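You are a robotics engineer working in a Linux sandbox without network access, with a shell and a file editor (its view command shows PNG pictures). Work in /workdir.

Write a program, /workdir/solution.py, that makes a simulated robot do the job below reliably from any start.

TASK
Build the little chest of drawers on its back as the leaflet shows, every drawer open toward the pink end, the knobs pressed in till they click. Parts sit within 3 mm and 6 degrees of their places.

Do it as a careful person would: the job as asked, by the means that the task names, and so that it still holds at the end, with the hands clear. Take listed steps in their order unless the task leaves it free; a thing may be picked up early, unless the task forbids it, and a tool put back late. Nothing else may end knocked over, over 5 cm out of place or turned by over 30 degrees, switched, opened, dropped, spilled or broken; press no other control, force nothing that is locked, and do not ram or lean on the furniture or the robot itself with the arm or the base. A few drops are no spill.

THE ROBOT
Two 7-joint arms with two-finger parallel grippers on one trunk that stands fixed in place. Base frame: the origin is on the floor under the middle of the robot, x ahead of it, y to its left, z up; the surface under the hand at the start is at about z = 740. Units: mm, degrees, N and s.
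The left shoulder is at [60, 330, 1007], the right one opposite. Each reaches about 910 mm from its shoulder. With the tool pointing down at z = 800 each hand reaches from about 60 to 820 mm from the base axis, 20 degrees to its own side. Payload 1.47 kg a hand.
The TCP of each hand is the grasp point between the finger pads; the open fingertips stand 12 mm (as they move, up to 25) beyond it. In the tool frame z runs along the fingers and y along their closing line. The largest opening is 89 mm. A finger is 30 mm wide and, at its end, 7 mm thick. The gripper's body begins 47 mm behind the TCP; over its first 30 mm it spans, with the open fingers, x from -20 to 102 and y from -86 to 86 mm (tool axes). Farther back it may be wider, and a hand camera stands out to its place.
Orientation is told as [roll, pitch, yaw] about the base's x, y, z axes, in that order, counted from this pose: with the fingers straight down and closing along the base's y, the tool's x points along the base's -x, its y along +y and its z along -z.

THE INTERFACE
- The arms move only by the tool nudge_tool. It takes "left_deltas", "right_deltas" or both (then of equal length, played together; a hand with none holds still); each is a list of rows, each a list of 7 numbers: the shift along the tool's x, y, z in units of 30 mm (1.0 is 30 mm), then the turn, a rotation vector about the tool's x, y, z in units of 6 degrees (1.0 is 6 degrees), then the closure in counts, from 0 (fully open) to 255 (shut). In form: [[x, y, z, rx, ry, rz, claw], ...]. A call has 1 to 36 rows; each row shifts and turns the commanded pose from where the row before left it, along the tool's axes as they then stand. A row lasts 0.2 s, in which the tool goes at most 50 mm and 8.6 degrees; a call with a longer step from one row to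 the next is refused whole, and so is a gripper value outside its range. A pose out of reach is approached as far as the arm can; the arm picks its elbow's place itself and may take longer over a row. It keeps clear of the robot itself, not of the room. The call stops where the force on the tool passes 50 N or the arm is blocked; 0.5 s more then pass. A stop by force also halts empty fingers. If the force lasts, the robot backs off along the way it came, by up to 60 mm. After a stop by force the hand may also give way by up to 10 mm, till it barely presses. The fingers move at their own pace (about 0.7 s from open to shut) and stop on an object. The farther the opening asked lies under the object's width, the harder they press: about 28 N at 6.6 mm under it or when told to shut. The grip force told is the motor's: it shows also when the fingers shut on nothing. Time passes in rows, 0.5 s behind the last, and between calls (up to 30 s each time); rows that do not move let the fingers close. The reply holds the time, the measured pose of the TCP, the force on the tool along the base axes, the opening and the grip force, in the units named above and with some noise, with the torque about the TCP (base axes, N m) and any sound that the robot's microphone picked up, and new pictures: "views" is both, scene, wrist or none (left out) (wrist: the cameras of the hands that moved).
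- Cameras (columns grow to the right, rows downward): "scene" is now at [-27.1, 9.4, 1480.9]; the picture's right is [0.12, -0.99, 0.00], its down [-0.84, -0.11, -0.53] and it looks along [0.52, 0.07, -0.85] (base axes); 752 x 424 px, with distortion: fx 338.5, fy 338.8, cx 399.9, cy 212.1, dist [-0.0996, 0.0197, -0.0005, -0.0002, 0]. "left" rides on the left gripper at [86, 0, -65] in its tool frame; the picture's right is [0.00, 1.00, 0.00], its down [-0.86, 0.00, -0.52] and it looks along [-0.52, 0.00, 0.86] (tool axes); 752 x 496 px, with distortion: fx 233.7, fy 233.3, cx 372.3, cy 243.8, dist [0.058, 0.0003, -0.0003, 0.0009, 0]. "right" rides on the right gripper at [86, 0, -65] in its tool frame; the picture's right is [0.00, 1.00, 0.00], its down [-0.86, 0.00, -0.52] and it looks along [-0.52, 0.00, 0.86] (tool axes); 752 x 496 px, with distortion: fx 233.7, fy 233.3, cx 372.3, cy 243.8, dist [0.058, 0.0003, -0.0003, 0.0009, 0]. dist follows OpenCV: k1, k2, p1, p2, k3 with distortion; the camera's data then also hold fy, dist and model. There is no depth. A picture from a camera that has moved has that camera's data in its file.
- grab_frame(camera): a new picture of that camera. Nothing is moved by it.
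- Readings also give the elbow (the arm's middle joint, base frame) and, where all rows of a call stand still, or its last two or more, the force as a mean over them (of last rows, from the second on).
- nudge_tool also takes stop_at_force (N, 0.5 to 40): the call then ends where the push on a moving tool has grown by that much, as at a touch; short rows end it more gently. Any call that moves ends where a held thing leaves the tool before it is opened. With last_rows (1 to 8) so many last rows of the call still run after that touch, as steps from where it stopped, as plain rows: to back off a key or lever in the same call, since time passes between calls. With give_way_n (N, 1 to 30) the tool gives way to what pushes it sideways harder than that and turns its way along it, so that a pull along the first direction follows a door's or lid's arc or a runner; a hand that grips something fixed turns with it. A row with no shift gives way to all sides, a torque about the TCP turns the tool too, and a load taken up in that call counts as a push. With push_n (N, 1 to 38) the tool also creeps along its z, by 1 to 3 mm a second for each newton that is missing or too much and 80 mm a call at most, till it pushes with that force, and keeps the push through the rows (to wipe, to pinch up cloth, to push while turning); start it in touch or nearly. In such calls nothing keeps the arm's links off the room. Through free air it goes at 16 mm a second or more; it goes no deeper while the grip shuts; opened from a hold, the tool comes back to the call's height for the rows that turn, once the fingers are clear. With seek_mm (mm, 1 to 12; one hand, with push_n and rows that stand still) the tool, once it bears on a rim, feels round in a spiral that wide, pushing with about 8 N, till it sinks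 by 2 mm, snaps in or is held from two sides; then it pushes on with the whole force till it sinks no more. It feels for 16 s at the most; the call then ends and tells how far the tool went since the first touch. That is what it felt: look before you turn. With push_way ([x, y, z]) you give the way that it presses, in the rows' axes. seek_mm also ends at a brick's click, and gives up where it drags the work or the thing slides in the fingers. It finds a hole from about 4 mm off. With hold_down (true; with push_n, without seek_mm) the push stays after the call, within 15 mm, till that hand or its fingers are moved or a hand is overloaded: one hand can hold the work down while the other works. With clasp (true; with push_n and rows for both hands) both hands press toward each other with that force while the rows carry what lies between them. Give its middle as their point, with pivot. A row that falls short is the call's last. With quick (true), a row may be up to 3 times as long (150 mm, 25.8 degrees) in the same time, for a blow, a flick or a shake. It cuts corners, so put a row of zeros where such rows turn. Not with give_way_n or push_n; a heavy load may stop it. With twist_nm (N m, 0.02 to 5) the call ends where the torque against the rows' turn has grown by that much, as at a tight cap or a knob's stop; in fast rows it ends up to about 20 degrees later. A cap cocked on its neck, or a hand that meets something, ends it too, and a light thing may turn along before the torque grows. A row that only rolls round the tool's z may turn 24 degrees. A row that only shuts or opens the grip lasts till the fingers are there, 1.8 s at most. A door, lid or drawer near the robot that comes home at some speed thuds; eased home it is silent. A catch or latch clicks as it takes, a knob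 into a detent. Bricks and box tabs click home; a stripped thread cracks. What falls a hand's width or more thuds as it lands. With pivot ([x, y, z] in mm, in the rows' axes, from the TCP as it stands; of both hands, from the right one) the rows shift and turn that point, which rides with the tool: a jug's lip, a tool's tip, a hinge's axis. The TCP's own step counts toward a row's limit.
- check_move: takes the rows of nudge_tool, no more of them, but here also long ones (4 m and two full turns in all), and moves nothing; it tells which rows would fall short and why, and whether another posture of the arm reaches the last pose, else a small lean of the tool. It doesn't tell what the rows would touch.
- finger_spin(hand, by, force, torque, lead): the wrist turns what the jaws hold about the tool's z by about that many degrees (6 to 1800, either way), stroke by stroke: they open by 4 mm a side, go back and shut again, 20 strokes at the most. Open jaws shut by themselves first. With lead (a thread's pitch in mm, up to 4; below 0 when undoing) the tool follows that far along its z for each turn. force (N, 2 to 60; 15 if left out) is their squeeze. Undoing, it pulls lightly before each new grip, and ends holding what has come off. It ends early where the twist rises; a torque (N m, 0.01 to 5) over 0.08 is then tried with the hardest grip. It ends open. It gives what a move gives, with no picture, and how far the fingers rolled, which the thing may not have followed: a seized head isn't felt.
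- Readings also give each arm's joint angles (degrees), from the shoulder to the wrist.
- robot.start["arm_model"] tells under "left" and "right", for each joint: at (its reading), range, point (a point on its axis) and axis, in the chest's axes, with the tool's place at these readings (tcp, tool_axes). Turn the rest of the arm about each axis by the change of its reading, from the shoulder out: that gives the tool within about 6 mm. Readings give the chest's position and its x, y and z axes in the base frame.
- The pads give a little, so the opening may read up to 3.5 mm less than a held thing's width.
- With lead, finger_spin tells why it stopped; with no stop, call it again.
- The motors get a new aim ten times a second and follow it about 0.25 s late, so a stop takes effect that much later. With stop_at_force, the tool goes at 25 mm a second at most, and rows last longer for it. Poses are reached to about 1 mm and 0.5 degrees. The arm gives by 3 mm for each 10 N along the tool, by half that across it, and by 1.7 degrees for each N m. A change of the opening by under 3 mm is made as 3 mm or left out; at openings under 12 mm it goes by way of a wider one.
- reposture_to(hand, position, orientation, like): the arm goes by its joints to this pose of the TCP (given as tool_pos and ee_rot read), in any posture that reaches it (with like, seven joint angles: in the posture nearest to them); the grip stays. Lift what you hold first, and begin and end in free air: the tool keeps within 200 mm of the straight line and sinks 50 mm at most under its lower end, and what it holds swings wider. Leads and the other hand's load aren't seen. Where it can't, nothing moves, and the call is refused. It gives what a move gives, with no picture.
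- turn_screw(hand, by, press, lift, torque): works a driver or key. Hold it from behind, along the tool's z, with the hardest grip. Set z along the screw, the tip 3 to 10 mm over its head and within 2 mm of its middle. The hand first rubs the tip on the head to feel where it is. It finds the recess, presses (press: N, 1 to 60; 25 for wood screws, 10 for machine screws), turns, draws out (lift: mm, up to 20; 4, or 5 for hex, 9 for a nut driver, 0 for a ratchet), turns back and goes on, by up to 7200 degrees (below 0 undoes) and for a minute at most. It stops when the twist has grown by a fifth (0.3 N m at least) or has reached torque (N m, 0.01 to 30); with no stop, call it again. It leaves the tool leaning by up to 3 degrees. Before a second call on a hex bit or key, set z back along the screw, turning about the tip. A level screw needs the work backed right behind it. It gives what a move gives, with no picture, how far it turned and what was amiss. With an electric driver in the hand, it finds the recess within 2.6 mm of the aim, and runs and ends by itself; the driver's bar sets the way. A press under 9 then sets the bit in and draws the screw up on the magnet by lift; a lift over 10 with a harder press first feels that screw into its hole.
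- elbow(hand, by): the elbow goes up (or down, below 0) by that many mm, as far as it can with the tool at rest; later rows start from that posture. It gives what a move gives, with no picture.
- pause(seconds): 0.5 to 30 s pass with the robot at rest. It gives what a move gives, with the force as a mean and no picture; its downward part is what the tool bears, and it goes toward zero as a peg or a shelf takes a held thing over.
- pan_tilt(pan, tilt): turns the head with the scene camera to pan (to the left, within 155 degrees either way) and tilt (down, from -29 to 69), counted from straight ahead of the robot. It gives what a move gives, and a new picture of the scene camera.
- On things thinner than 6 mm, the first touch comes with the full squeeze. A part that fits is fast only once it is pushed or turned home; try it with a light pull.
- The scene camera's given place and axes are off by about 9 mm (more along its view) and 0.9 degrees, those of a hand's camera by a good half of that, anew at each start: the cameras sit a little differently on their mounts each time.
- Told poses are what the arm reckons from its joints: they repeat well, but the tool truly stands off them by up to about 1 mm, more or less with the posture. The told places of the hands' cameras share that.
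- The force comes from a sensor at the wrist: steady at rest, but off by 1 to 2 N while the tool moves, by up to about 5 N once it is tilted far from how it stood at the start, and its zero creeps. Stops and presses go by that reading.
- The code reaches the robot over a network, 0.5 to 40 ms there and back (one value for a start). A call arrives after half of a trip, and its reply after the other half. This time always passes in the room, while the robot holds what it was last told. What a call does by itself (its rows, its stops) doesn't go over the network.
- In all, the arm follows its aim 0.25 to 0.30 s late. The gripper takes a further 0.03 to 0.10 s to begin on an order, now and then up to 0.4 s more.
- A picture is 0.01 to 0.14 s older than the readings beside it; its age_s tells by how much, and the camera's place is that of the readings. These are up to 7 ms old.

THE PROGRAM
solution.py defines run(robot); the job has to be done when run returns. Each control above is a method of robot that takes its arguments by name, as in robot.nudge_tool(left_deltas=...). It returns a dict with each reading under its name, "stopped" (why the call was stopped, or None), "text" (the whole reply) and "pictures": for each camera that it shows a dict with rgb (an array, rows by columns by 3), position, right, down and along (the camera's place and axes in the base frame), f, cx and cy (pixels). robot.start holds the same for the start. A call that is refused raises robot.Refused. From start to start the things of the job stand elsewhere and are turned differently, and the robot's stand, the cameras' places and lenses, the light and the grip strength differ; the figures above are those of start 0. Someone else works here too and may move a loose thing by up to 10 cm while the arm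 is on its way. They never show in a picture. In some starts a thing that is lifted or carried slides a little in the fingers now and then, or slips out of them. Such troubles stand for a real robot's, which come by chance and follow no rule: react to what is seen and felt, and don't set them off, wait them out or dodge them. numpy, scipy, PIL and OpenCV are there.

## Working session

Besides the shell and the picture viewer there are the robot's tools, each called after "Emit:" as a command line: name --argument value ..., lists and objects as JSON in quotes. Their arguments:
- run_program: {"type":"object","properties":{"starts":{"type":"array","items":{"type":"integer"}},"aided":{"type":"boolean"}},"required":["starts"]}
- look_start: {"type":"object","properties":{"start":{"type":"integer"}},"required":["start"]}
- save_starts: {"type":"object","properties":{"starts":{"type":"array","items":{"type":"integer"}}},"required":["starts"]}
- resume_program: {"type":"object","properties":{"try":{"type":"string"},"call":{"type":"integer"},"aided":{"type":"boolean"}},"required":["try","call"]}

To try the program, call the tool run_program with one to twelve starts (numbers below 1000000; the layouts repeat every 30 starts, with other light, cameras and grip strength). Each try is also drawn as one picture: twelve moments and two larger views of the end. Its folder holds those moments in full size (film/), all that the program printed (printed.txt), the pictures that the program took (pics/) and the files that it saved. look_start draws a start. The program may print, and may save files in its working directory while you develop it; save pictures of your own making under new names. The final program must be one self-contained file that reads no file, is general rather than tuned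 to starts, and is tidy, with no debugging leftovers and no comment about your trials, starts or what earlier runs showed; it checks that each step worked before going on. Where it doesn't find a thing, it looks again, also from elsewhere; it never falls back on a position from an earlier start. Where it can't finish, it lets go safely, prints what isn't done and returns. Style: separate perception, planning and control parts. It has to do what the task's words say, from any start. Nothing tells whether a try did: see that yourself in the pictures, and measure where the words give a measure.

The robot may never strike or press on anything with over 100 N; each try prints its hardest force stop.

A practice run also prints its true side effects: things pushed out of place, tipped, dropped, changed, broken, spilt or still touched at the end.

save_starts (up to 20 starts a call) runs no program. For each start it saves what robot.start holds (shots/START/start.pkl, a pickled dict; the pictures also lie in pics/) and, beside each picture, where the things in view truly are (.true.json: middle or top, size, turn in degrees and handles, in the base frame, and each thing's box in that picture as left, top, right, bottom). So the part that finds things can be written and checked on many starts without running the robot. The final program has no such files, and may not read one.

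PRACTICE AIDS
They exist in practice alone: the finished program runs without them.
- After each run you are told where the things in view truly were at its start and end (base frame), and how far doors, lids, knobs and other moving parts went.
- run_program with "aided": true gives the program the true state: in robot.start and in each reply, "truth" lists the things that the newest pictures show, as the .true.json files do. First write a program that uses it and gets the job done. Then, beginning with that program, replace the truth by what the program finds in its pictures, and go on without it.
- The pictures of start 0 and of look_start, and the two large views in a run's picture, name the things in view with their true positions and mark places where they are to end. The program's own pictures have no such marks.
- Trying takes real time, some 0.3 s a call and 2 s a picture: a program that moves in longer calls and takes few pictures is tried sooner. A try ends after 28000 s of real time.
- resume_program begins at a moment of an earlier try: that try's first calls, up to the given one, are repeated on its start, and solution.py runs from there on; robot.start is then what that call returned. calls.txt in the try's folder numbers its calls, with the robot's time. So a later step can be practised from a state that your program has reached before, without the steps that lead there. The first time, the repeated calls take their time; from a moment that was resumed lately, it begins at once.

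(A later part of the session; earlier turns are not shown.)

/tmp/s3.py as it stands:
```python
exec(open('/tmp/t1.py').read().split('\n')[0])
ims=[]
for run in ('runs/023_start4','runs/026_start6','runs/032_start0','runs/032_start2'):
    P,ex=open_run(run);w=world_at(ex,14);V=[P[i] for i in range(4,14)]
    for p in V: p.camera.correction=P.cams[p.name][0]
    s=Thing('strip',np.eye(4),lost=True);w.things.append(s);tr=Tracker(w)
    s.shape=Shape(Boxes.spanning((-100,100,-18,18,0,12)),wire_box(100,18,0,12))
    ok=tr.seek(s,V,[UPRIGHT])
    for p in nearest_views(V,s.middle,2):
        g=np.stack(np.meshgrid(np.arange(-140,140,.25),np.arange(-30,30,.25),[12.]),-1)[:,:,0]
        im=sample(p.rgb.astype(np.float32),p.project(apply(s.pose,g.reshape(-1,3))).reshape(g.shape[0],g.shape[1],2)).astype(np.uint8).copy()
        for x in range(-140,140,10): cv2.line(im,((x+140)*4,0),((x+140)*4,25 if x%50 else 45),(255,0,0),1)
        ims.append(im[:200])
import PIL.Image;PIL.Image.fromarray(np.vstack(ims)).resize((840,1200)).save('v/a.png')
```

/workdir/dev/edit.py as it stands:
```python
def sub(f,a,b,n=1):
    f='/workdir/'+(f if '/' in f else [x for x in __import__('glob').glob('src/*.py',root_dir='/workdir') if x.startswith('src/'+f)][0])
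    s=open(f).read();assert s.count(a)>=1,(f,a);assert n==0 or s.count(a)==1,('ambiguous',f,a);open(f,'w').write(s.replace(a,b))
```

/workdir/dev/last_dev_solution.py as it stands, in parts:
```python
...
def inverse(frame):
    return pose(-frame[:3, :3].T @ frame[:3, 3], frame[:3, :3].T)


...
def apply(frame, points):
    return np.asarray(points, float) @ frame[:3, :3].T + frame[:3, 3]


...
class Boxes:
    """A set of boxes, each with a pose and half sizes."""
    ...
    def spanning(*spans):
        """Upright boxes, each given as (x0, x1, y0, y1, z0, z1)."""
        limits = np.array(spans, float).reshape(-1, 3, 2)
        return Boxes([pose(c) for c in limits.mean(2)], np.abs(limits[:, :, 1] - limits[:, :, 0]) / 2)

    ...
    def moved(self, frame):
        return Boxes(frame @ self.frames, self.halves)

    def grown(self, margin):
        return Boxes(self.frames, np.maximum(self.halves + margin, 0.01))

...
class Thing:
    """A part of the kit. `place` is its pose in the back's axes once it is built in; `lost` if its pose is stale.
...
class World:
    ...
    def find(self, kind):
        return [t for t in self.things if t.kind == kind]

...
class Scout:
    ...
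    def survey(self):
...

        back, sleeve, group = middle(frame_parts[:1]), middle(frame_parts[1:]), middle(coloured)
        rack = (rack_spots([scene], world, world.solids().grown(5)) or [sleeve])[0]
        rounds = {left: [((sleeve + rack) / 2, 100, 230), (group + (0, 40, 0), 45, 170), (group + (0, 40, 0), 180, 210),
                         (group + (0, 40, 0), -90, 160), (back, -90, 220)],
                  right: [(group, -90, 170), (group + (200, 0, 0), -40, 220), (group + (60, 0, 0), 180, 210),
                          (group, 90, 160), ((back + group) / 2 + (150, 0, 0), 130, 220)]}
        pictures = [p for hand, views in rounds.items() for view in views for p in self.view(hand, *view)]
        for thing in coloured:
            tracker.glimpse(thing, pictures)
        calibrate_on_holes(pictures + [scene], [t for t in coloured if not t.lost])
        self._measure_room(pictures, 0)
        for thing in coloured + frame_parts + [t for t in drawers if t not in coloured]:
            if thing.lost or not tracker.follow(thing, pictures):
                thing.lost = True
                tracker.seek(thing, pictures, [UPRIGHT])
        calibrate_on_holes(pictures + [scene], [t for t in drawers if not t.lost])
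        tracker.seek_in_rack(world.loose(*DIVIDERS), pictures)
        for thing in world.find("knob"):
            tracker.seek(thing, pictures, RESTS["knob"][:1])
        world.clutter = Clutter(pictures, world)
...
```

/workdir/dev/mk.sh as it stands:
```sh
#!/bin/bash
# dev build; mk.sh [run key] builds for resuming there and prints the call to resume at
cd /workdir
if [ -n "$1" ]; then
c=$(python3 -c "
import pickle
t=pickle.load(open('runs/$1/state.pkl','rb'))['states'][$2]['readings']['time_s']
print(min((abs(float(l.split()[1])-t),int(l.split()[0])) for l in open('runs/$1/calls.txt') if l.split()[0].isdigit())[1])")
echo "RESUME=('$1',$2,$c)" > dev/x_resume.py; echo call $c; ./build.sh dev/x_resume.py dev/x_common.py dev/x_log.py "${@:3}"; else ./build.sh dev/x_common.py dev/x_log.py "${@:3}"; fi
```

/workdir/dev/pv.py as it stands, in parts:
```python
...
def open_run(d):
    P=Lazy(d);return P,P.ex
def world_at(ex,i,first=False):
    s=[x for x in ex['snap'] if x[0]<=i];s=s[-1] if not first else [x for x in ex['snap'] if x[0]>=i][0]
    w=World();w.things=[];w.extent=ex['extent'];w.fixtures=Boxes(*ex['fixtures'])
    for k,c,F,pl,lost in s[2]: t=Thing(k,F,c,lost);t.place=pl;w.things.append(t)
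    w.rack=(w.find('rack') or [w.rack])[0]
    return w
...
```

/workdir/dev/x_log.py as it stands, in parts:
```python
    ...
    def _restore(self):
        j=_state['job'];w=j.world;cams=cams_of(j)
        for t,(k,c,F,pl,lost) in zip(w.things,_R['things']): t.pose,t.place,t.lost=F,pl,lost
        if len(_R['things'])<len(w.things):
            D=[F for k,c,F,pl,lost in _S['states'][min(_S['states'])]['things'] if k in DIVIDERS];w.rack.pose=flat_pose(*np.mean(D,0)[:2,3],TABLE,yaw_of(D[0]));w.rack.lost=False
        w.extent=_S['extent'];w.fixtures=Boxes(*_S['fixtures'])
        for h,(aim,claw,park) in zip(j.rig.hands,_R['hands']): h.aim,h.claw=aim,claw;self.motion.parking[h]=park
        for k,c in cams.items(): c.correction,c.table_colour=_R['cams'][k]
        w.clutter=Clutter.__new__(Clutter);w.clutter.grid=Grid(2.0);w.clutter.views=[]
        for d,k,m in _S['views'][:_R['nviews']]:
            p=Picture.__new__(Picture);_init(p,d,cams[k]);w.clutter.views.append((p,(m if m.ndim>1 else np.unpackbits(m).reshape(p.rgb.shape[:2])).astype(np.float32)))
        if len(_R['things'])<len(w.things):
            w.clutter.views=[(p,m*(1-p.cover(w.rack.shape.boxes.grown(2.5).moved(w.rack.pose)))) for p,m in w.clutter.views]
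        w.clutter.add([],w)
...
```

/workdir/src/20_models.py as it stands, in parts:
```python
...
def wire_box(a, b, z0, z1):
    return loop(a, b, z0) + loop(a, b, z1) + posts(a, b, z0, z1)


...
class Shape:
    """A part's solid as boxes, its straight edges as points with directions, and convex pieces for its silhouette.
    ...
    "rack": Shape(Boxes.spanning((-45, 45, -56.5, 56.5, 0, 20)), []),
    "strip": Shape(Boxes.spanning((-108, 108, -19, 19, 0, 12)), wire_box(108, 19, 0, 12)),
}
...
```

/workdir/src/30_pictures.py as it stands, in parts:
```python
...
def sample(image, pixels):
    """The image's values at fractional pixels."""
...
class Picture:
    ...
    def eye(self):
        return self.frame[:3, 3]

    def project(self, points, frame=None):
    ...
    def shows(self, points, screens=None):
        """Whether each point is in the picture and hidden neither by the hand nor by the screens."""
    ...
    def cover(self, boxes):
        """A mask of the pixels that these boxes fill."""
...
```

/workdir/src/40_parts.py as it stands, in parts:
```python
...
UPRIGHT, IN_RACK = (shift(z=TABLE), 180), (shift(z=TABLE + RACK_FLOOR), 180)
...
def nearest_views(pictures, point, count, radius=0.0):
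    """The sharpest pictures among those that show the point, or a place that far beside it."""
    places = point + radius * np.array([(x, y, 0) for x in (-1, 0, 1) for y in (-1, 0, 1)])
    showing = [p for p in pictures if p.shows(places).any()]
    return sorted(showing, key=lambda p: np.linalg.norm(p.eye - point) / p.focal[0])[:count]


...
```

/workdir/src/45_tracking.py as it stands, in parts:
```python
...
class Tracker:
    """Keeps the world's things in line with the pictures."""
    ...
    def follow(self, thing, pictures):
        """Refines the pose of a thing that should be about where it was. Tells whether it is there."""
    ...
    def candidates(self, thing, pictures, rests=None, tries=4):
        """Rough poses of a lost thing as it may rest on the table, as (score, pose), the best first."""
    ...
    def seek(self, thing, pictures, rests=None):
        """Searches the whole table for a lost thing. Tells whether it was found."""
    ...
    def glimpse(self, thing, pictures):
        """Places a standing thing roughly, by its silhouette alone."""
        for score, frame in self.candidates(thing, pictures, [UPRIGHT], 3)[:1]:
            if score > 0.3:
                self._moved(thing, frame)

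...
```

View /workdir/v/a.png

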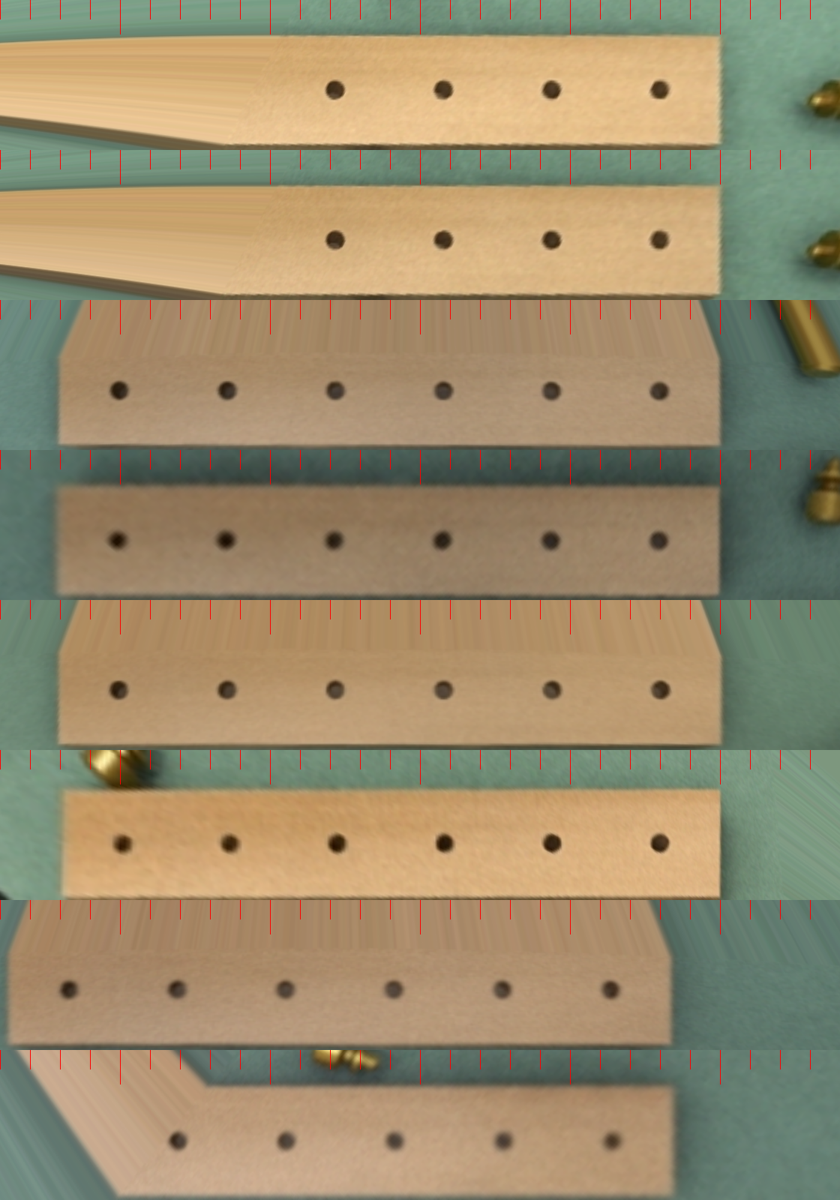

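```bash
cd /workdir; python3 - <<'EOF'
exec(open('/workdir/dev/edit.py').read())
sub('20','Boxes.spanning((-108, 108, -19, 19, 0, 12)), wire_box(108, 19, 0, 12)','Boxes.spanning((-110, 110, -18, 18, 0, 12)), wire_box(110, 18, 0, 12)')
EOF
cat /tmp/t1.py | head -1; cat dev/edit.py; dev/mk.sh; python3 - <<'EOF'
s=open('/tmp/s3.py').read().replace("s.shape=Shape(Boxes.spanning((-100,100,-18,18,0,12)),wire_box(100,18,0,12))","").replace("nearest_views(V,s.middle,2)","nearest_views(V,s.middle,1)").replace("('runs/023_start4',","('runs/023_start4','runs/026_start7','runs/026_start8','runs/032_start1',").replace("resize((840,1200))","resize((560,700))")
exec(s)
EOF
sed -n 1,75p src/30_pictures.py
```

```text
exec(open('/workdir/dev/pv.py').read().split("if __name__")[0]+"class FR:"+open('/workdir/dev/pv.py').read().split("class FR:")[1])
def sub(f,a,b,n=1):
    f='/workdir/'+(f if '/' in f else [x for x in __import__('glob').glob('src/*.py',root_dir='/workdir') if x.startswith('src/'+f)][0])
    s=open(f).read();assert s.count(a)>=1,(f,a);assert n==0 or s.count(a)==1,('ambiguous',f,a);open(f,'w').write(s.replace(a,b))
2869 solution.py

# ======================================================================================
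# Perception: pictures, and fitting the edges of a model to them
# ======================================================================================


def sample(image, pixels):
    """The image's values at fractional pixels."""
    flat = np.ascontiguousarray(pixels, np.float32).reshape(-1, 2)
    padded = np.zeros((-(-len(flat) // 1024) * 1024 or 1024, 2), np.float32)
    padded[:len(flat)] = flat
    values = cv2.remap(image, padded.reshape(-1, 1024, 2), None, cv2.INTER_LINEAR, borderMode=cv2.BORDER_REPLICATE)
    return values.reshape(len(padded), -1)[:len(flat)].reshape(pixels.shape[:-1] + image.shape[2:])


# Each paint is a line of hues (log red/green, log blue/green, counted from the table's), with a tolerance
# and the least brightness (log, counted from the table's).
PAINTS = {
    "table": ((0.0, 0.0), (0.0, 0.01), 0.06, -1.6),
    "pink": ((0.5, 0.2), (0.8, 0.27), 0.09, -2.0),
    "white": ((0.17, 0.11), (0.26, 0.11), 0.05, -0.8),
    "teal": ((-0.3, 0.13), (-1.2, 0.22), 0.1, -2.2),
    "blue": ((0.05, 0.35), (-0.2, 0.9), 0.12, -2.2),
    "board": ((0.23, 0.0), (0.32, -0.07), 0.055, -1.4),
    "gold": ((0.34, -0.26), (0.52, -0.8), 0.08, -1.4),
    "wood": ((0.42, -0.12), (0.56, -0.42), 0.08, -2.0),
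    "brass": ((0.22, -0.45), (0.62, -1.9), 0.19, -2.2),
    "mirroring brass": ((-0.25, -0.62), (0.85, -0.58), 0.17, -2.2),
    "glinting brass": ((0.21, -0.08), (0.33, -0.45), 0.08, 0.3),
}


class Camera:
    """What has been learnt about a camera: how it truly sits on its mount, and the table's colour in its pictures."""

    def __init__(self):
        self.correction = np.eye(4)
        self.table_colour = np.log([100.0, 120.0, 101.0])

    def balance(self, logs):
        """Takes the table's colour from a picture that shows enough of it."""
        logs = logs[::4, ::4].reshape(-1, 3)
        hues = logs[:, ::2] - logs[:, 1:2]
        green = (np.abs(hues.sum(1) + 0.36) < 0.15) & (np.abs(hues[:, 0] - hues[:, 1]) < 0.45) & (logs[:, 1] > 3.7)
        if green.mean() > 0.08:
            hue = np.median(hues[green], 0)
            green &= np.linalg.norm(hues - hue, axis=1) < 0.07
            self.table_colour = np.median(logs[green, 1]) + np.insert(np.median(hues[green], 0), 1, 0)


class Picture:
    """A picture with its camera's pose; `tool` and `screens` are the hand and what it hides."""

    def __init__(self, data, camera, tool=None, screens=None):
        self.rgb = np.asarray(data["rgb"])
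        self.camera, self.tool, self.screens = camera, tool, screens or Boxes()
        self.told = rigid(pose(data["position"], np.array([data["right"], data["down"], data["along"]]).T))
        self.focal = np.array([data["f"], data.get("fy", data["f"])], float)
        self.centre = np.array([data["cx"], data["cy"]], float)
        self.dist = np.array(data.get("dist", np.zeros(5)), float)
        self.smooth = cv2.GaussianBlur(self.rgb.astype(np.float32), (0, 0), 0.6)
        logs = np.log(self.smooth + 2)
        camera.balance(logs)
        logs -= camera.table_colour.astype(np.float32)
        self.hues, self.brightness = logs[..., ::2] - logs[..., 1:2], logs.max(2)
        self._tensors, self._robot = {}, None

    @property
    def frame(self):
        return self.told @ self.camera.correction

    @property
    def eye(self):
        return self.frame[:3, 3]
```

View /workdir/v/a.png

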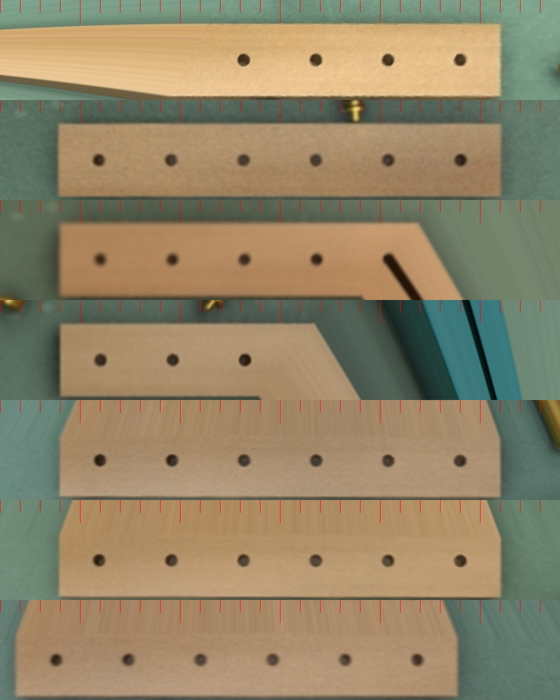

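```bash
cd /workdir; cat > /tmp/s4.py <<'EOF'
exec(open('/tmp/t1.py').read().split('\n')[0])
for run in ('runs/032_start2','runs/026_start6','runs/032_start0','runs/023_start4'):
    P,ex=open_run(run);w=world_at(ex,14);V=[P[i] for i in range(4,14)]
    for p in V: p.camera.correction=P.cams[p.name][0]
    s=Thing('strip',np.eye(4),lost=True);w.things.append(s);tr=Tracker(w)
    c=tr.candidates(s,V,[UPRIGHT]);ok=tr.seek(s,V,[UPRIGHT]);print(run,[(round(float(a),2),apply(inverse(s.pose),f[:3,3]).round()) for a,f in c])
    for p in nearest_views(V,s.middle,4):
        pts=apply(s.pose,np.array([(x,8,12) for x in range(-125,126,50)],float));px=p.project(pts)
        print(p.name,p.shows(pts)*1,sample(p.hues,px).round(2).tolist())
EOF
python3 /tmp/s4.py; sed -n 75,135p src/30_pictures.py
```

```text
runs/032_start2 [(0.88, array([-22.,  -1.,  -0.])), (0.85, array([-23.,  -1.,  -0.])), (0.68, array([ 3., -1., -0.])), (0.63, array([-48.,  -1.,  -0.]))]
right [1 1 1 1 1 1] [[0.4300000071525574, -0.15000000596046448], [0.4000000059604645, -0.11999999731779099], [0.4099999964237213, -0.11999999731779099], [0.4000000059604645, -0.12999999523162842], [0.41999998688697815, -0.15000000596046448], [-0.0, -0.0]]
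right [0 1 1 1 1 1] [[0.029999999329447746, 0.03999999910593033], [0.38999998569488525, -0.09000000357627869], [0.38999998569488525, -0.10000000149011612], [0.4000000059604645, -0.12999999523162842], [0.41999998688697815, -0.17000000178813934], [-0.0, -0.009999999776482582]]
right [1 1 1 1 1 1] [[0.44999998807907104, -0.1899999976158142], [0.4300000071525574, -0.1599999964237213], [0.41999998688697815, -0.1599999964237213], [0.4099999964237213, -0.1599999964237213], [0.41999998688697815, -0.17000000178813934], [0.009999999776482582, 0.0]]
right [1 1 1 1 1 0] [[0.44999998807907104, -0.2199999988079071], [0.4300000071525574, -0.1899999976158142], [0.4300000071525574, -0.18000000715255737], [0.41999998688697815, -0.1599999964237213], [0.41999998688697815, -0.17000000178813934], [-0.009999999776482582, 0.0]]
runs/026_start6 [(0.86, array([-1., -0., -0.])), (0.83, array([-1.,  1., -0.])), (0.59, array([25., -2., -0.])), (0.56, array([-32.,  -0.,  -0.]))]
right [1 1 1 1 1 1] [[-0.009999999776482582, -0.0], [0.4099999964237213, -0.15000000596046448], [0.4099999964237213, -0.14000000059604645], [0.4099999964237213, -0.15000000596046448], [0.41999998688697815, -0.15000000596046448], [0.009999999776482582, -0.009999999776482582]]
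right [1 1 1 1 1 1] [[-0.019999999552965164, -0.009999999776482582], [0.41999998688697815, -0.17000000178813934], [0.41999998688697815, -0.15000000596046448], [0.4099999964237213, -0.15000000596046448], [0.41999998688697815, -0.17000000178813934], [0.009999999776482582, 0.0]]
right [0 1 1 1 1 1] [[-0.009999999776482582, -0.0], [0.4399999976158142, -0.1899999976158142], [0.4300000071525574, -0.1899999976158142], [0.4300000071525574, -0.1899999976158142], [0.4399999976158142, -0.18000000715255737], [-0.009999999776482582, -0.0]]
right [0 1 1 1 1 1] [[0.019999999552965164, -0.0], [0.4000000059604645, -0.12999999523162842], [0.4000000059604645, -0.12999999523162842], [0.4099999964237213, -0.15000000596046448], [0.41999998688697815, -0.1599999964237213], [0.0, -0.0]]
runs/032_start0 [(0.8, array([-4., -2., -0.])), (0.79, array([-0., -0., -0.])), (0.58, array([25., -2., -0.])), (0.58, array([-32.,  -2.,  -0.]))]
right [1 1 1 1 1 1] [[0.009999999776482582, -0.0], [0.4099999964237213, -0.12999999523162842], [0.4099999964237213, -0.12999999523162842], [0.4099999964237213, -0.12999999523162842], [0.4099999964237213, -0.15000000596046448], [-0.009999999776482582, -0.019999999552965164]]
right [1 1 1 1 1 1] [[0.0, -0.009999999776482582], [0.4099999964237213, -0.1599999964237213], [0.4099999964237213, -0.14000000059604645], [0.4000000059604645, -0.14000000059604645], [0.4099999964237213, -0.15000000596046448], [-0.009999999776482582, -0.0]]
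left [1 1 1 1 1 1] [[0.009999999776482582, 0.0], [0.4300000071525574, -0.20999999344348907], [0.41999998688697815, -0.1899999976158142], [0.4000000059604645, -0.18000000715255737], [0.4000000059604645, -0.15000000596046448], [-0.019999999552965164, -0.0]]
right [0 1 1 1 1 1] [[0.4699999988079071, -0.27000001072883606], [0.4399999976158142, -0.1899999976158142], [0.4300000071525574, -0.1899999976158142], [0.4300000071525574, -0.17000000178813934], [0.4300000071525574, -0.18000000715255737], [-0.019999999552965164, -0.019999999552965164]]
runs/023_start4 [(0.81, array([-3., -1., -0.])), (0.81, array([-2., -1., -0.])), (0.57, array([24., -0., -0.])), (0.57, array([-27.,  -1.,  -0.]))]
right [0 0 1 1 1 1] [[0.4000000059604645, -0.12999999523162842], [0.4099999964237213, -0.15000000596046448], [0.41999998688697815, -0.17000000178813934], [0.4099999964237213, -0.1599999964237213], [0.41999998688697815, -0.18000000715255737], [-0.019999999552965164, -0.009999999776482582]]
right [0 0 1 1 1 1] [[0.38999998569488525, -0.12999999523162842], [0.4099999964237213, -0.15000000596046448], [0.4300000071525574, -0.1599999964237213], [0.41999998688697815, -0.17000000178813934], [0.4300000071525574, -0.17000000178813934], [-0.009999999776482582, -0.009999999776482582]]
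right [0 1 1 1 1 1] [[0.0, 0.009999999776482582], [0.4000000059604645, -0.10999999940395355], [0.4000000059604645, -0.10999999940395355], [0.38999998569488525, -0.11999999731779099], [0.38999998569488525, -0.15000000596046448], [-0.009999999776482582, -0.029999999329447746]]
right [1 1 1 1 1 1] [[-0.0, 0.009999999776482582], [0.4000000059604645, -0.10999999940395355], [0.4000000059604645, -0.10999999940395355], [0.4000000059604645, -0.12999999523162842], [0.4000000059604645, -0.15000000596046448], [-0.009999999776482582, -0.019999999552965164]]

    def project(self, points, frame=None):
        frame = self.frame if frame is None else frame
        local = (np.asarray(points, float) - frame[:3, 3]) @ frame[:3, :3]
        depth = np.maximum(local[..., 2], 1e-3)
        x, y = np.clip(local[..., 0] / depth, -2.5, 2.5), np.clip(local[..., 1] / depth, -2.5, 2.5)
        k1, k2, p1, p2, k3 = self.dist
        r2 = x * x + y * y
        radial = 1 + r2 * (k1 + r2 * (k2 + r2 * k3))
        bent = np.stack([x * radial + 2 * p1 * x * y + p2 * (r2 + 2 * x * x),
                         y * radial + p1 * (r2 + 2 * y * y) + 2 * p2 * x * y], -1)
        return bent * self.focal + self.centre

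    def rays(self, pixels):
        matrix = np.array([[self.focal[0], 0, self.centre[0]], [0, self.focal[1], self.centre[1]], [0, 0, 1]])
        criteria = (cv2.TERM_CRITERIA_COUNT, 25, 0)
        flat = cv2.undistortPointsIter(np.asarray(pixels, float).reshape(-1, 1, 2), matrix, self.dist, None, None,
                                       criteria).reshape(-1, 2)
        return unit(np.c_[flat, np.ones(len(flat))] @ self.frame[:3, :3].T)

    def on_level(self, pixels, height):
        """Where the rays through these pixels meet a level plane."""
        rays = self.rays(pixels)
        return self.eye + rays * ((height - self.eye[2]) / np.minimum(rays[:, 2], -1e-3))[:, None]

    def inside(self, pixels, margin=4):
        height, width = self.rgb.shape[:2]
        return ((pixels > margin) & (pixels < np.array([width, height]) - 1 - margin)).all(-1)

    def shows(self, points, screens=None):
        """Whether each point is in the picture and hidden neither by the hand nor by the screens."""
        ahead = (points - self.eye) @ self.frame[:3, 2] > 10
        seen = ahead & self.inside(self.project(points))
        for boxes in (self.screens, screens):
            if boxes is not None and seen.any():
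                seen[seen] = boxes.reach(self.eye, points[seen]) >= 1
        return seen

    def cover(self, boxes):
        """A mask of the pixels that these boxes fill."""
        mask = np.zeros(self.rgb.shape[:2], np.uint8)
        lattice = np.array(list(itertools.product(np.linspace(-1, 1, 6), repeat=3)))
        for frame, half in zip(boxes.frames, boxes.halves):
            points = apply(frame, lattice * half)
            local = apply(inverse(self.frame), points)
            points = points[local[:, 2] > 0.3 * np.abs(local[:, :2]).max(1) + 2]
            if len(points):
                cv2.fillConvexPoly(mask, cv2.convexHull(np.round(self.project(points)).astype(np.int32)), 1)
        return mask

    def open_pixels(self, boxes):
        """A mask of the pixels that neither the robot nor these boxes fill."""
        if self._robot is None or self._robot[0] is not self.camera.correction:
            self._robot = self.camera.correction, cv2.dilate(self.cover(self.screens), np.ones((7, 7)))
        mask = (1 - (self._robot[1] | self.cover(boxes))).astype(np.float32)
        mask[[0, 1, -2, -1]] = mask[:, [0, 1, -2, -1]] = 0
        return mask

    def witness(self, points, paints, open_pixels):
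        """For each point: how surely the picture has one of the paints there, and whether it is in open view."""
        pixels = self.project(points)
```

```bash
cd /workdir; python3 - <<'EOF'
exec(open('/workdir/dev/edit.py').read())
sub('30','"wood": ((0.42, -0.12)','"wood": ((0.40, -0.11)')
sub('80','''        for thing in coloured:
            tracker.glimpse(thing, pictures)
''','''        for thing in coloured + world.find("strip"):
            tracker.glimpse(thing, pictures)
''')
sub('80','''for thing in coloured + frame_parts + [t for t in drawers if t not in coloured]:''','''for thing in coloured + frame_parts + [t for t in drawers if t not in coloured] + world.find("strip"):''')
sub('dev/x_log.py','''        if len(_R['things'])<len(w.things):
            D=''','''        if not any(x[0]=='rack' for x in _R['things']):
            D=''')
sub('dev/x_log.py','''        if len(_R['things'])<len(w.things):
            w.clutter.views=[(p,m*(1-p.cover(w.rack.shape.boxes.grown(2.5).moved(w.rack.pose)))) for p,m in w.clutter.views]
''','''        if len(_R['things'])<len(w.things):
            s=w.find('strip')[0];V=[p for p,m in w.clutter.views[:10]];self.tracker.glimpse(s,V);self.tracker.follow(s,V)
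            w.clutter.views=[(p,m*(1-p.cover((w.rack.shape.boxes.moved(w.rack.pose)+s.shape.boxes.moved(s.pose)).grown(2.5)))) for p,m in w.clutter.views]
''')
EOF
grep -n "knob" runs/032_start0/dev.txt | head -3; awk '/PLAN build in knob/{f=1} f' runs/032_start0/dev.txt | grep -v "  at \|follow sleeve True\|STATE" | cut -c1-150 | head -120
```

```text
14:  29   48s cpu  16 p13  seek knob True [497.28 -49.   747.  ] up[1. 0. 0.] terr [-0.72  0.    0.  ] 1.0
15:  29   48s cpu  17 p13  seek knob True [ 335.24 -177.66  747.  ] up[1. 0. 0.] terr [-114.76   74.34    0.  ] 39.0
16:  29   48s cpu  18 p13  seek knob True [480.92 -96.76 747.  ] up[1. 0. 0.] terr [-0.08  0.24  0.  ] 3.0
 352  591s cpu  82 p86  PLAN build in knob [ 594.96 -277.1   747.  ] right g0 c0.3 place [-29.5 -43. ] 0
 355  609s cpu  82 p87  follow knob True m0.83 d0.8/0.0 terr [-0.64 -0.7   0.  ] 0.0 
 357  612s cpu  82 p88  follow knob True m0.72 d0.2/2.0 terr [-0.34 -0.4   0.  ] 2.0 
 359  614s cpu  82 p88    guard 4 free err[ 0.51 -0.49  0.26 -0.15  0.16  0.02] F[ 0.4 -0.6  1. ]
 360  616s cpu  82 p88    shut 14.1 g28.1
 365  624s cpu  82 p89  held1 knob d[ 0.  0. -0. -0. -0.  0.] terr [ 0.39 -0.8  -0.81] 90.1
 367  627s cpu  82 p90  held1 knob d[ 0. -0.  0.  0.  0.  0.] terr [ 0.59 -0.4  -1.31] 90.1
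 369  630s cpu  82 p90    guard 3 stop err[-0.31  0.16  6.18  0.02 -0.26 -0.17] F[ 0.3 -2.4  0.3]
 370  638s cpu  82 p90  HEARD ['snap']
 370  638s cpu  82 p90  STOP nudge_tool stopped in row 3 (right hand): it sank and bears again, or is held from two sides; the commanded pose is now t
 370  638s cpu  82 p90    press 15 {'seek_mm': 3} d[ 2.1 -3.7 -6.5] F[-0.5 -2.   0.6]
 373  641s cpu  91 p90  PLAN build in knob [481.22 -97.06 747.  ] left g0 c0.9 place [-29.5   0. ] 105
 379  661s cpu  91 p91  follow knob True m0.85 d0.9/0.0 terr [-0.68 -0.36  0.  ] 1.0 
 381  663s cpu  92 p92  follow knob True m0.80 d0.2/2.0 terr [-0.68 -0.36  0.  ] 3.0 
 383  665s cpu  92 p92    guard 4 free err[-0.12 -0.04 -0.24 -0.1  -0.1   0.19] F[-0.2  1.   0.3]
 384  667s cpu  92 p92    shut 14.1 g28.3
 391  679s cpu  92 p93  held1 knob d[-0.18 -1.1  -1.42  0.    0.    0.  ] terr [-1.63 -1.69  0.75] 90.4
 393  681s cpu  92 p94  held1 knob d[-0.12  2.45 -1.01 -0.    0.   -0.  ] terr [ 0.55 -3.5  -0.12] 90.1
 395  684s cpu  92 p94    guard 3 stop err[-0.17 -0.27  7.22  0.08  0.23  0.05] F[0.  1.1 0.9]
 396  687s cpu  92 p94  HEARD ['snap']
 396  687s cpu  92 p94  STOP nudge_tool stopped in row 3 (left hand): it sank and bears again, or is held from two sides; the commanded pose is now th
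 396  687s cpu  92 p94    press 15 {'seek_mm': 3} d[ 0.8 -1.1 -6.5] F[-0.5  0.9  2.2]
 399  690s cpu  99 p94  PLAN build in knob [ 449.12 -251.26  747.  ] right g0 c0.8 place [ 29.5 -43. ] 0
 406  709s cpu  99 p95  follow knob True m0.75 d0.7/0.0 terr [-1.48  0.44  0.  ] 0.0 
 408  712s cpu  99 p96  follow knob True m0.49 d0.7/0.0 terr [-0.88  0.14  0.  ] 0.0 
 410  714s cpu  99 p96    guard 4 free err[-0.15 -0.29 -0.24 -0.07  0.21  0.11] F[ 0.3 -0.5  0.1]
 411  716s cpu  99 p96    shut 14.1 g27.6
 416  725s cpu 100 p97  held1 knob d[-0.06 -1.18 -0.48  0.    0.   -0.  ] terr [ 0.65  1.4  -0.99] 90.0
 418  727s cpu 100 p98  held1 knob d[-0. -0. -0.  0. -0.  0.] terr [0.05 1.   0.01] 90.0
 420  731s cpu 100 p98    guard 3 free err[-0.23  0.24  1.55  0.23 -0.31  0.28] F[ 0.9 -2.3  1.3]
 421  733s cpu 100 p98  HEARD ['snap']
 421  733s cpu 100 p98  STOP nudge_tool stopped in row 3 (right hand): it sank and bears again, or is held from two sides; the commanded pose is now t
 421  733s cpu 100 p98    press 15 {'seek_mm': 3} d[ 0.5  0.8 -1.8] F[ 0.3 -2.8  1.1]
 424  737s cpu 104 p98  PLAN build in knob [ 335.54 -177.36  747.  ] left g0 c1.0 place [-29.5  43. ] 105
 432  756s cpu 105 p99  follow knob True m0.74 d1.8/2.0 terr [-164.26 -129.26    0.  ] 104.0 
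 434  758s cpu 105 p100 follow knob True m0.70 d0.5/6.0 terr [-163.96 -129.26    0.  ] 110.0 
 436  761s cpu 105 p100   guard 4 free err[-0.02  0.04 -0.64  0.06 -0.08 -0.01] F[-0.2  0.8  0.2]
 437  763s cpu 105 p100   shut 14.1 g27.7
 442  770s cpu 105 p101 held1 knob d[-0.1   0.56 -0.86 -0.   -0.    0.  ] terr [-23.72 -36.78  46.08] 90.2
 444  773s cpu 105 p102 held1 knob d[0.01 0.24 0.08 0.   0.   0.  ] terr [-23.78 -36.68  10.88] 90.2
 446  776s cpu 106 p102   guard 3 free err[ 0.37 -0.1   1.01  0.05 -0.17  0.03] F[-0.4  0.8  2.8]
 447  779s cpu 106 p102 HEARD ['snap']
 447  779s cpu 106 p102 STOP nudge_tool stopped in row 3 (left hand): it sank and bears again, or is held from two sides; the commanded pose is now th
 447  779s cpu 106 p102   press 15 {'seek_mm': 3} d[ 0.1 -0.3 -1.7] F[-0.6  1.   2.6]
 450  782s cpu 113 p102 PLAN set down knob [497.88 -49.3  747.  ] left g8 c10.4 spot [ 285. -215.  747.]
 454  794s cpu 113 p103 follow knob True m0.74 d1.3/2.0 terr [-0.12 -1.5   0.  ] 1.0 
 456  796s cpu 113 p104 follow knob True m0.66 d0.2/4.0 terr [ 0.48 -1.8   0.  ] 3.0 
 458  799s cpu 113 p104   guard 4 free err[-0.5  -0.46  0.53 -0.   -0.   -0.1 ] F[0.4 0.7 0.1]
 459  800s cpu 113 p104   shut 14.1 g24.8
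 463  805s cpu 113 p105 held1 knob d[-1.56  0.88  0.33  0.   -0.    0.  ] terr [-1.92 -2.57  0.  ] 65.1
 465  808s cpu 113 p105   guard 5 free err[-0.03 -0.18  0.    0.   -0.28  0.14] F[-0.1  1.  -0.3]
 466  810s cpu 113 p105   guard 3 stop err[-0.13 -0.38  2.    0.   -0.28  0.14] F[-0.1  0.5  0.1]
 470  814s cpu 113 p106 follow knob True m0.78 d3.4/0.0 terr [-1.1 -1.6  0. ] 91.0 
 470  814s cpu 116 p106 PLAN build in knob [ 278.9 -216.6  747. ] left g0 c1.4 place [29.5 43. ] 120
 473  819s cpu 116 p107 follow knob True m0.76 d0.4/0.0 terr [-0.8 -1.9  0. ] 91.0 
 475  822s cpu 116 p108 follow knob True m0.64 d0.8/2.0 terr [-1.1 -2.5  0. ] 89.0 
 477  824s cpu 116 p108   guard 4 free err[-0.17  0.29 -0.54  0.07  0.07 -0.11] F[ 0.   0.7 -0.2]
 478  826s cpu 116 p108   shut 14.1 g28.4
 483  832s cpu 116 p109 held1 knob d[ 0.    0.5   0.03 -0.    0.   -0.  ] terr [-0.35 -0.91 -1.94] 91.4
 485  834s cpu 117 p110 held1 knob d[-0.01 -1.   -0.06 -0.   -0.   -0.  ] terr [-0.36 -0.71 -1.14] 91.4
 487  837s cpu 117 p110   guard 3 stop err[ 0.49  0.25  4.96  0.29 -0.09  0.2 ] F[-0.1  1.1  0.9]
 488  841s cpu 117 p110 HEARD ['snap']
 488  841s cpu 117 p110 STOP nudge_tool stopped in row 3 (left hand): it sank and bears again, or is held from two sides; the commanded pose is now th
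 488  841s cpu 117 p110   press 15 {'seek_mm': 3} d[-0.6 -0.7 -6.2] F[-0.8  1.2  2.3]
 491  844s cpu 120 p110 PLAN build in knob [ 580.06 -210.4   747.  ] right g0 c11.4 place [29.5  0. ] 0
 499  862s cpu 120 p111 follow knob True m0.82 d0.7/0.0 terr [ 0.36  1.2  -0.  ] 1.0 
 501  864s cpu 120 p112 follow knob True m0.82 d0.9/0.0 terr [ 1.26  1.2  -0.  ] 1.0 
 503  867s cpu 120 p112   guard 4 stop err[-0.38 -0.95 12.06 -0.27  0.16 -0.01] F[0.  0.1 0.3]
 503  867s cpu 120 p112 FAILED the fingers met something on their way round the knob
 517  890s cpu 123 p115 anyhow knob True [ 579.28 -210.14  747.  ] up[ 1. -0.  0.] terr [-0.72  0.86  0.  ] 1.0 P[113, 114, 115] near[ 581. -210.  747
 524  906s cpu 127 p117 anyhow knob True [ 580.06 -210.04  747.  ] up[1. 0. 0.] terr [0.06 0.96 0.  ] 1.0 P[116, 117, 113, 114] near[ 579. -210.  747.
 524  906s cpu 139 p117 PLAN drag knob [ 580.06 -210.04  747.  ] right g- c9.3 spot [ 605.01 -214.13  747.  ]
 527  928s cpu 139 p117   shut 0.0 g22.4
 529  932s cpu 139 p117   guard 2 stop err[ 0.   -0.18  4.2   0.   -0.    0.1 ] F[ 0.7 -0.4  0.5]
 530  937s cpu 139 p117   press 8 {'rows': 6, 'along': array([30., -0.,  0.])} d[ 31.6  -0.1 -12.6] F[ 1.5 -0.2  3.1]
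 543  958s cpu 142 p120 anyhow knob True [ 588.25 -219.11  747.  ] up[1. 0. 0.] terr [-0.75  0.89  0.  ] 89.0 P[118, 119, 120] near[ 610. -210.  747.]
 550  974s cpu 145 p122 anyhow knob True [ 588.74 -219.25  747.  ] up[1. 0. 0.] terr [-0.26  0.75  0.  ] 89.0 P[121, 122, 118, 119] near[ 588. -219.  
 550  974s cpu 154 p122 PLAN build in knob [ 588.74 -219.25  747.  ] right g0 c11.2 place [29.5  0. ] 0
 555  994s cpu 154 p123 follow knob True m0.85 d0.6/4.0 terr [-0.26  1.35  0.  ] 93.0 
 557  996s cpu 154 p124 follow knob True m0.83 d0.5/2.0 terr [-0.26  0.75  0.  ] 91.0 
 559  999s cpu 154 p124   guard 4 stop err[ 0.02 -0.51  3.76  0.05  0.09 -0.19] F[ 2.2 -0.9  0.4]
 559  999s cpu 154 p124 FAILED the fingers met something on their way round the knob
 573 1022s cpu 157 p127 anyhow knob True [ 588.32 -218.86  747.  ] up[1. 0. 0.] terr [-0.68  1.14  0.  ] 89.0 P[125, 126, 127] near[ 589. -219.  747.]
 580 1038s cpu 160 p129 anyhow knob True [ 588.52 -219.22  747.  ] up[1. 0. 0.] terr [-0.48  0.78  0.  ] 91.0 P[128, 129, 125, 126] near[ 588. -219.  
 580 1038s cpu 170 p129 PLAN build in knob [ 588.52 -219.22  747.  ] right g1 c18.7 place [29.5  0. ] 0
 584 1058s cpu 170 p130 follow knob True m0.84 d0.6/2.0 terr [0.12 1.08 0.  ] 89.0 
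 586 1061s cpu 170 p131 follow knob True m0.82 d0.2/2.0 terr [-0.18  1.38  0.  ] 91.0 
 588 1064s cpu 170 p131   guard 4 stop err[ 0.14 -0.54  2.76 -0.23 -0.22 -0.34] F[0.1 0.3 0.7]
 588 1064s cpu 170 p131 FAILED the fingers met something on their way round the knob
 602 1086s cpu 173 p134 anyhow knob True [ 588.29 -218.85  747.  ] up[1. 0. 0.] terr [-0.71  1.15  0.  ] 89.0 P[132, 133, 134] near[ 589. -219.  747.]
 609 1103s cpu 176 p136 anyhow knob True [ 588.59 -219.15  747.  ] up[1. 0. 0.] terr [-0.41  0.85  0.  ] 89.0 P[135, 136, 132, 133] near[ 588. -219.  
 609 1103s cpu 180 p136 PLAN set down knob [ 588.59 -219.15  747.  ] right g12 c20.6 spot [285. -65. 747.]
 613 1115s cpu 180 p137 follow knob True m0.75 d0.7/0.0 terr [-0.71  0.25  0.  ] 89.0 
 615 1117s cpu 180 p138 follow knob True m0.71 d0.3/0.0 terr [-0.41  0.25  0.  ] 89.0 
 617 1120s cpu 180 p138   guard 4 free err[-0.1   0.11 -0.9  -0.22  0.01 -0.01] F[-0.4  0.4  2.7]
 618 1121s cpu 180 p138   shut 22.0 g27.4
 623 1130s cpu 180 p139 held1 knob d[ 0.75  0.75  0.03  0.   -0.    0.  ] terr [ 0.28  0.22 -0.5 ] 90.0
 625 1132s cpu 180 p139   guard 5 free err[-0.42 -0.25 -0.5   0.1   0.   -0.  ] F[0.7 0.  0.5]
 626 1134s cpu 180 p139   guard 3 stop err[-0.12  0.05  2.    0.2   0.   -0.01] F[0.5 0.1 0.7]
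 630 1138s cpu 180 p140 follow knob True m0.76 d2.1/0.0 terr [-0.9  0.5  0. ] 90.0 
 630 1138s cpu 181 p140 PLAN build in knob [287.1 -71.5 747. ] right g0 c6.7 place [29.5  0. ] 0
 634 1146s cpu 182 p141 follow knob True m0.86 d0.7/0.0 terr [-0.3  0.2  0. ] 90.0 
 636 1148s cpu 182 p142 follow knob True m0.80 d0.0/0.0 terr [-0.3  0.2  0. ] 90.0 
 638 1150s cpu 182 p142   guard 4 free err[ 0.1   0.1  -0.34  0.    0.    0.  ] F[ 0.7 -0.2  0.7]
 639 1152s cpu 182 p142   shut 14.1 g27.9
 644 1160s cpu 182 p143 held1 knob d[-0.02 -0.21 -0.14 -0.    0.    0.  ] terr [ 0.27  0.51 -0.06] 122.0
 646 1163s cpu 182 p144 held1 knob d[-0.25 -0.42 -2.07  0.   -0.    0.  ] terr [-0.83  1.01  0.04] 122.0
 648 1166s cpu 182 p144   guard 3 stop err[-0.45 -0.28  7.25 -0.25 -0.07  0.29] F[ 0.5 -2.   0.3]
 649 1172s cpu 182 p144 HEARD ['snap']
 649 1172s cpu 182 p144 STOP nudge_tool stopped in row 3 (right hand): it sank and bears again, or is held from two sides; the commanded pose is now t
 649 1172s cpu 182 p144   press 15 {'seek_mm': 3} d[-2.6  3.6 -6.8] F[ 0.4 -2.6  2.1]
 663 1196s cpu 183 p146 height knob 0.0
 663 1196s cpu 183 p146 height knob 0.0
 663 1196s cpu 183 p146 height knob None
 663 1196s cpu 183 p146 FAILED the knob is not in its place
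 673 1212s cpu 186 p149 anyhow knob True [513.36  98.22 814.  ] up[ 0.  0. -1.] terr [-0.64 -0.78  6.  ] 113.3 P[147, 148, 149] near[513.  98. 808.] [
 680 1229s cpu 188 p151 anyhow knob True [513.56  98.08 807.95] up[-0. -0.  1.] terr [-0.44 -0.92 -0.05] 143.2 P[150, 151, 147, 148] near[513.  98. 81
 682 1235s cpu 190 p151   shut 0.0 g22.8
 684 1238s cpu 190 p151   guard 4 free err[ 0.53 -0.04  1.35 -0.04  0.14 -0.  ] F[-0.1  1.3  2.6]
 685 1241s cpu 190 p151   press 37 {'rows': 12} d[ 3.7 -1.8 -0.9] F[-10.3   6.6  36.4]
```

```bash
cd /workdir; cat dev/pv.py | head -80; cat dev/x_common.py | head -80
```

```text
# usage: pv.py run idx[,idx..] [k] [crop x0,y0,x1,y1] [noov]
exec(open('dev/base.py').read())
class Lazy:
    def __init__(s,d):
        s.log,s.ex=pickle.load(open(d+'/log.pkl','rb'));s.files=[];k=0
        files=[(f[:-5],np.array(json.load(open(f))['position'])) for f in sorted(glob.glob(d+'/pics/*.json'),key=lambda f:(int(os.path.basename(f).split('_')[0]),f)) if 'true' not in f]
        for e in s.log:
            c=[i for i,(f,p) in enumerate(files) if np.abs(p-e['position']).max()<.06 and (i>=k or 'pics/000' in f)]
            s.files.append(files[c[0]][0] if c else None);k=max(k,c[0]+1) if c else k
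        try: s.cams=list(pickle.load(open(d+'/state.pkl','rb'))['states'].values())[0]['cams']
        except Exception: s.cams={}
    def __len__(s): return len(s.log)
    def __getitem__(s,i):
        e,f=s.log[i],s.files[i];c=Camera();c.correction=e['correction'];name=f.split('_')[-1]
        if name in s.cams: c.table_colour=s.cams[name][1]
        p=Picture(vt.load(f),c,e['tool'],Boxes(*e['screens']));p.name=name;p.file=f;p.index=i;return p
def open_run(d):
    P=Lazy(d);return P,P.ex
def world_at(ex,i,first=False):
    s=[x for x in ex['snap'] if x[0]<=i];s=s[-1] if not first else [x for x in ex['snap'] if x[0]>=i][0]
    w=World();w.things=[];w.extent=ex['extent'];w.fixtures=Boxes(*ex['fixtures'])
    for k,c,F,pl,lost in s[2]: t=Thing(k,F,c,lost);t.place=pl;w.things.append(t)
    w.rack=(w.find('rack') or [w.rack])[0]
    return w
if __name__=='__main__' and len(sys.argv)>2 and sys.argv[0].endswith('pv.py'):
    P,ex=open_run('runs/'+sys.argv[1]);k=int(sys.argv[3]) if len(sys.argv)>3 else 1;box=[int(v) for v in sys.argv[4].split(',')] if len(sys.argv)>4 and ',' in sys.argv[4] else None;ims=[]
    for i in map(int,sys.argv[2].split(',')):
        w=world_at(ex,i);p=P[i];it=[] if 'noov' in sys.argv else [(t.shape,t.pose,w.solids([t]).grown(-.2)) if t.kind!='knob' else apply(t.pose,[(0,0,0),(0,0,-17.5)]) for t in w.things if not t.lost]
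        ims.append(overlay(p,it,k,box,0.8))
    vt.save('v/a.png',grid(ims,min(len(ims),max(1,1600//ims[0].shape[1]))))
class FR:
    def __init__(s,st): s.start=st
def offline(d,i,first=False):
    P,ex=open_run('runs/'+d);w=world_at(ex,i,first);n=int(d.split('start')[1])%30
    rig=Rig(FR(pickle.load(open(f'shots/{n}/start.pkl','rb'))));mo=MotionPlanner(w,rig.hands)
    if ex['clutter'] is not None: w.clutter=Clutter.__new__(Clutter);w.clutter.grid=Grid(2.0);w.clutter.field=ex['clutter'].astype(np.float32)
    for h in rig.hands: mo.parking[h]=mo.stance(h,[tool_down(290,h.arm.shoulder[1]*.97,TABLE+350,math.copysign(90,h.arm.shoulder[1]))])[0]
    return P,w,mo,MovePlanner(w,mo)

import pickle
np.set_printoptions(suppress=True,precision=2,linewidth=200)
KINDS={'gold chest back':'back','blue chest sleeve':'sleeve','two-slot divider':'long divider','one-slot divider':'cross divider','drawer knob':'knob'}
def truth_things(items):
    out=[]
    for t in items:
        c=np.array(t['centre'],float);n=t['name']
        if n=='drawer knob':
            a=rotation((0,0,t['yaw']))[:,0];F=pose(c-6.5*a,np.array([UP,np.cross(-a,UP),-a]).T);out.append(Thing('knob',F))
        elif n in KINDS or n.endswith('little drawer'):
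            k=KINDS.get(n,'drawer');out.append(Thing(k,flat_pose(c[0],c[1],c[2]-t['size'][2]/2,t['yaw']),n.split()[0] if k=='drawer' else None))
    return out
def truth_world(items):
    w=World();w.things=[];seen=set()
    for t in truth_things(items):
        key=tuple(np.round(t.middle))
        if key not in seen: seen.add(key);w.things.append(t)
    l=w.find('long divider');x0,y0=l[0].pose[:2,3] if l else (489,300)
    w.fixtures=Boxes.spanning((-400,1400,y0+180,y0+400,0,2500),(x0+39,x0+79,y0-520,y0-302,740,752))+Boxes.spanning((0,200,-203,203,0,290)).moved(shift(x0+130,y0-142,740)@turn(y=25))
    return w
def travel(pl,h,target,also=()):
    q,c=pl.stance(h,[target,*also],h.opening,h.cargo)
    if q is None: print('no stance',h.side,target[:3,3]);return False
    r=pl.route(h,q)
    if r is None: print('no route');return False
    t0=h.rig.readings['time_s']
    for k,j in enumerate(r):
        s=h.reposture(j,target if k==len(r)-1 else None)
        if s or np.abs(h.joints-j).max()>4: print('  rep',s,j,h.joints-j)
    print(h.side,'at',target[:3,3],'q',np.round(q),'cost %.1f'%c,'n',len(r),'dt %.1f'%(h.rig.readings['time_s']-t0))
    return True
def err(h,T=None):
    T=h.aim if T is None else T
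    return np.r_[h.tool[:3,3]-T[:3,3],rotation_vector(h.tool[:3,:3]@T[:3,:3].T)]
LOG=[]
_init=Picture.__init__
def _logged(self,data,camera,tool=None,screens=None):
    _init(self,data,camera,tool,screens);self.index=len(LOG)
    LOG.append(dict(position=np.array(data['position']),tool=tool,screens=(self.screens.frames,self.screens.halves),correction=camera.correction.copy()))
def dump_log(extra=None): pickle.dump((LOG,extra),open('log.pkl','wb'))
Picture.__init__=_logged
```

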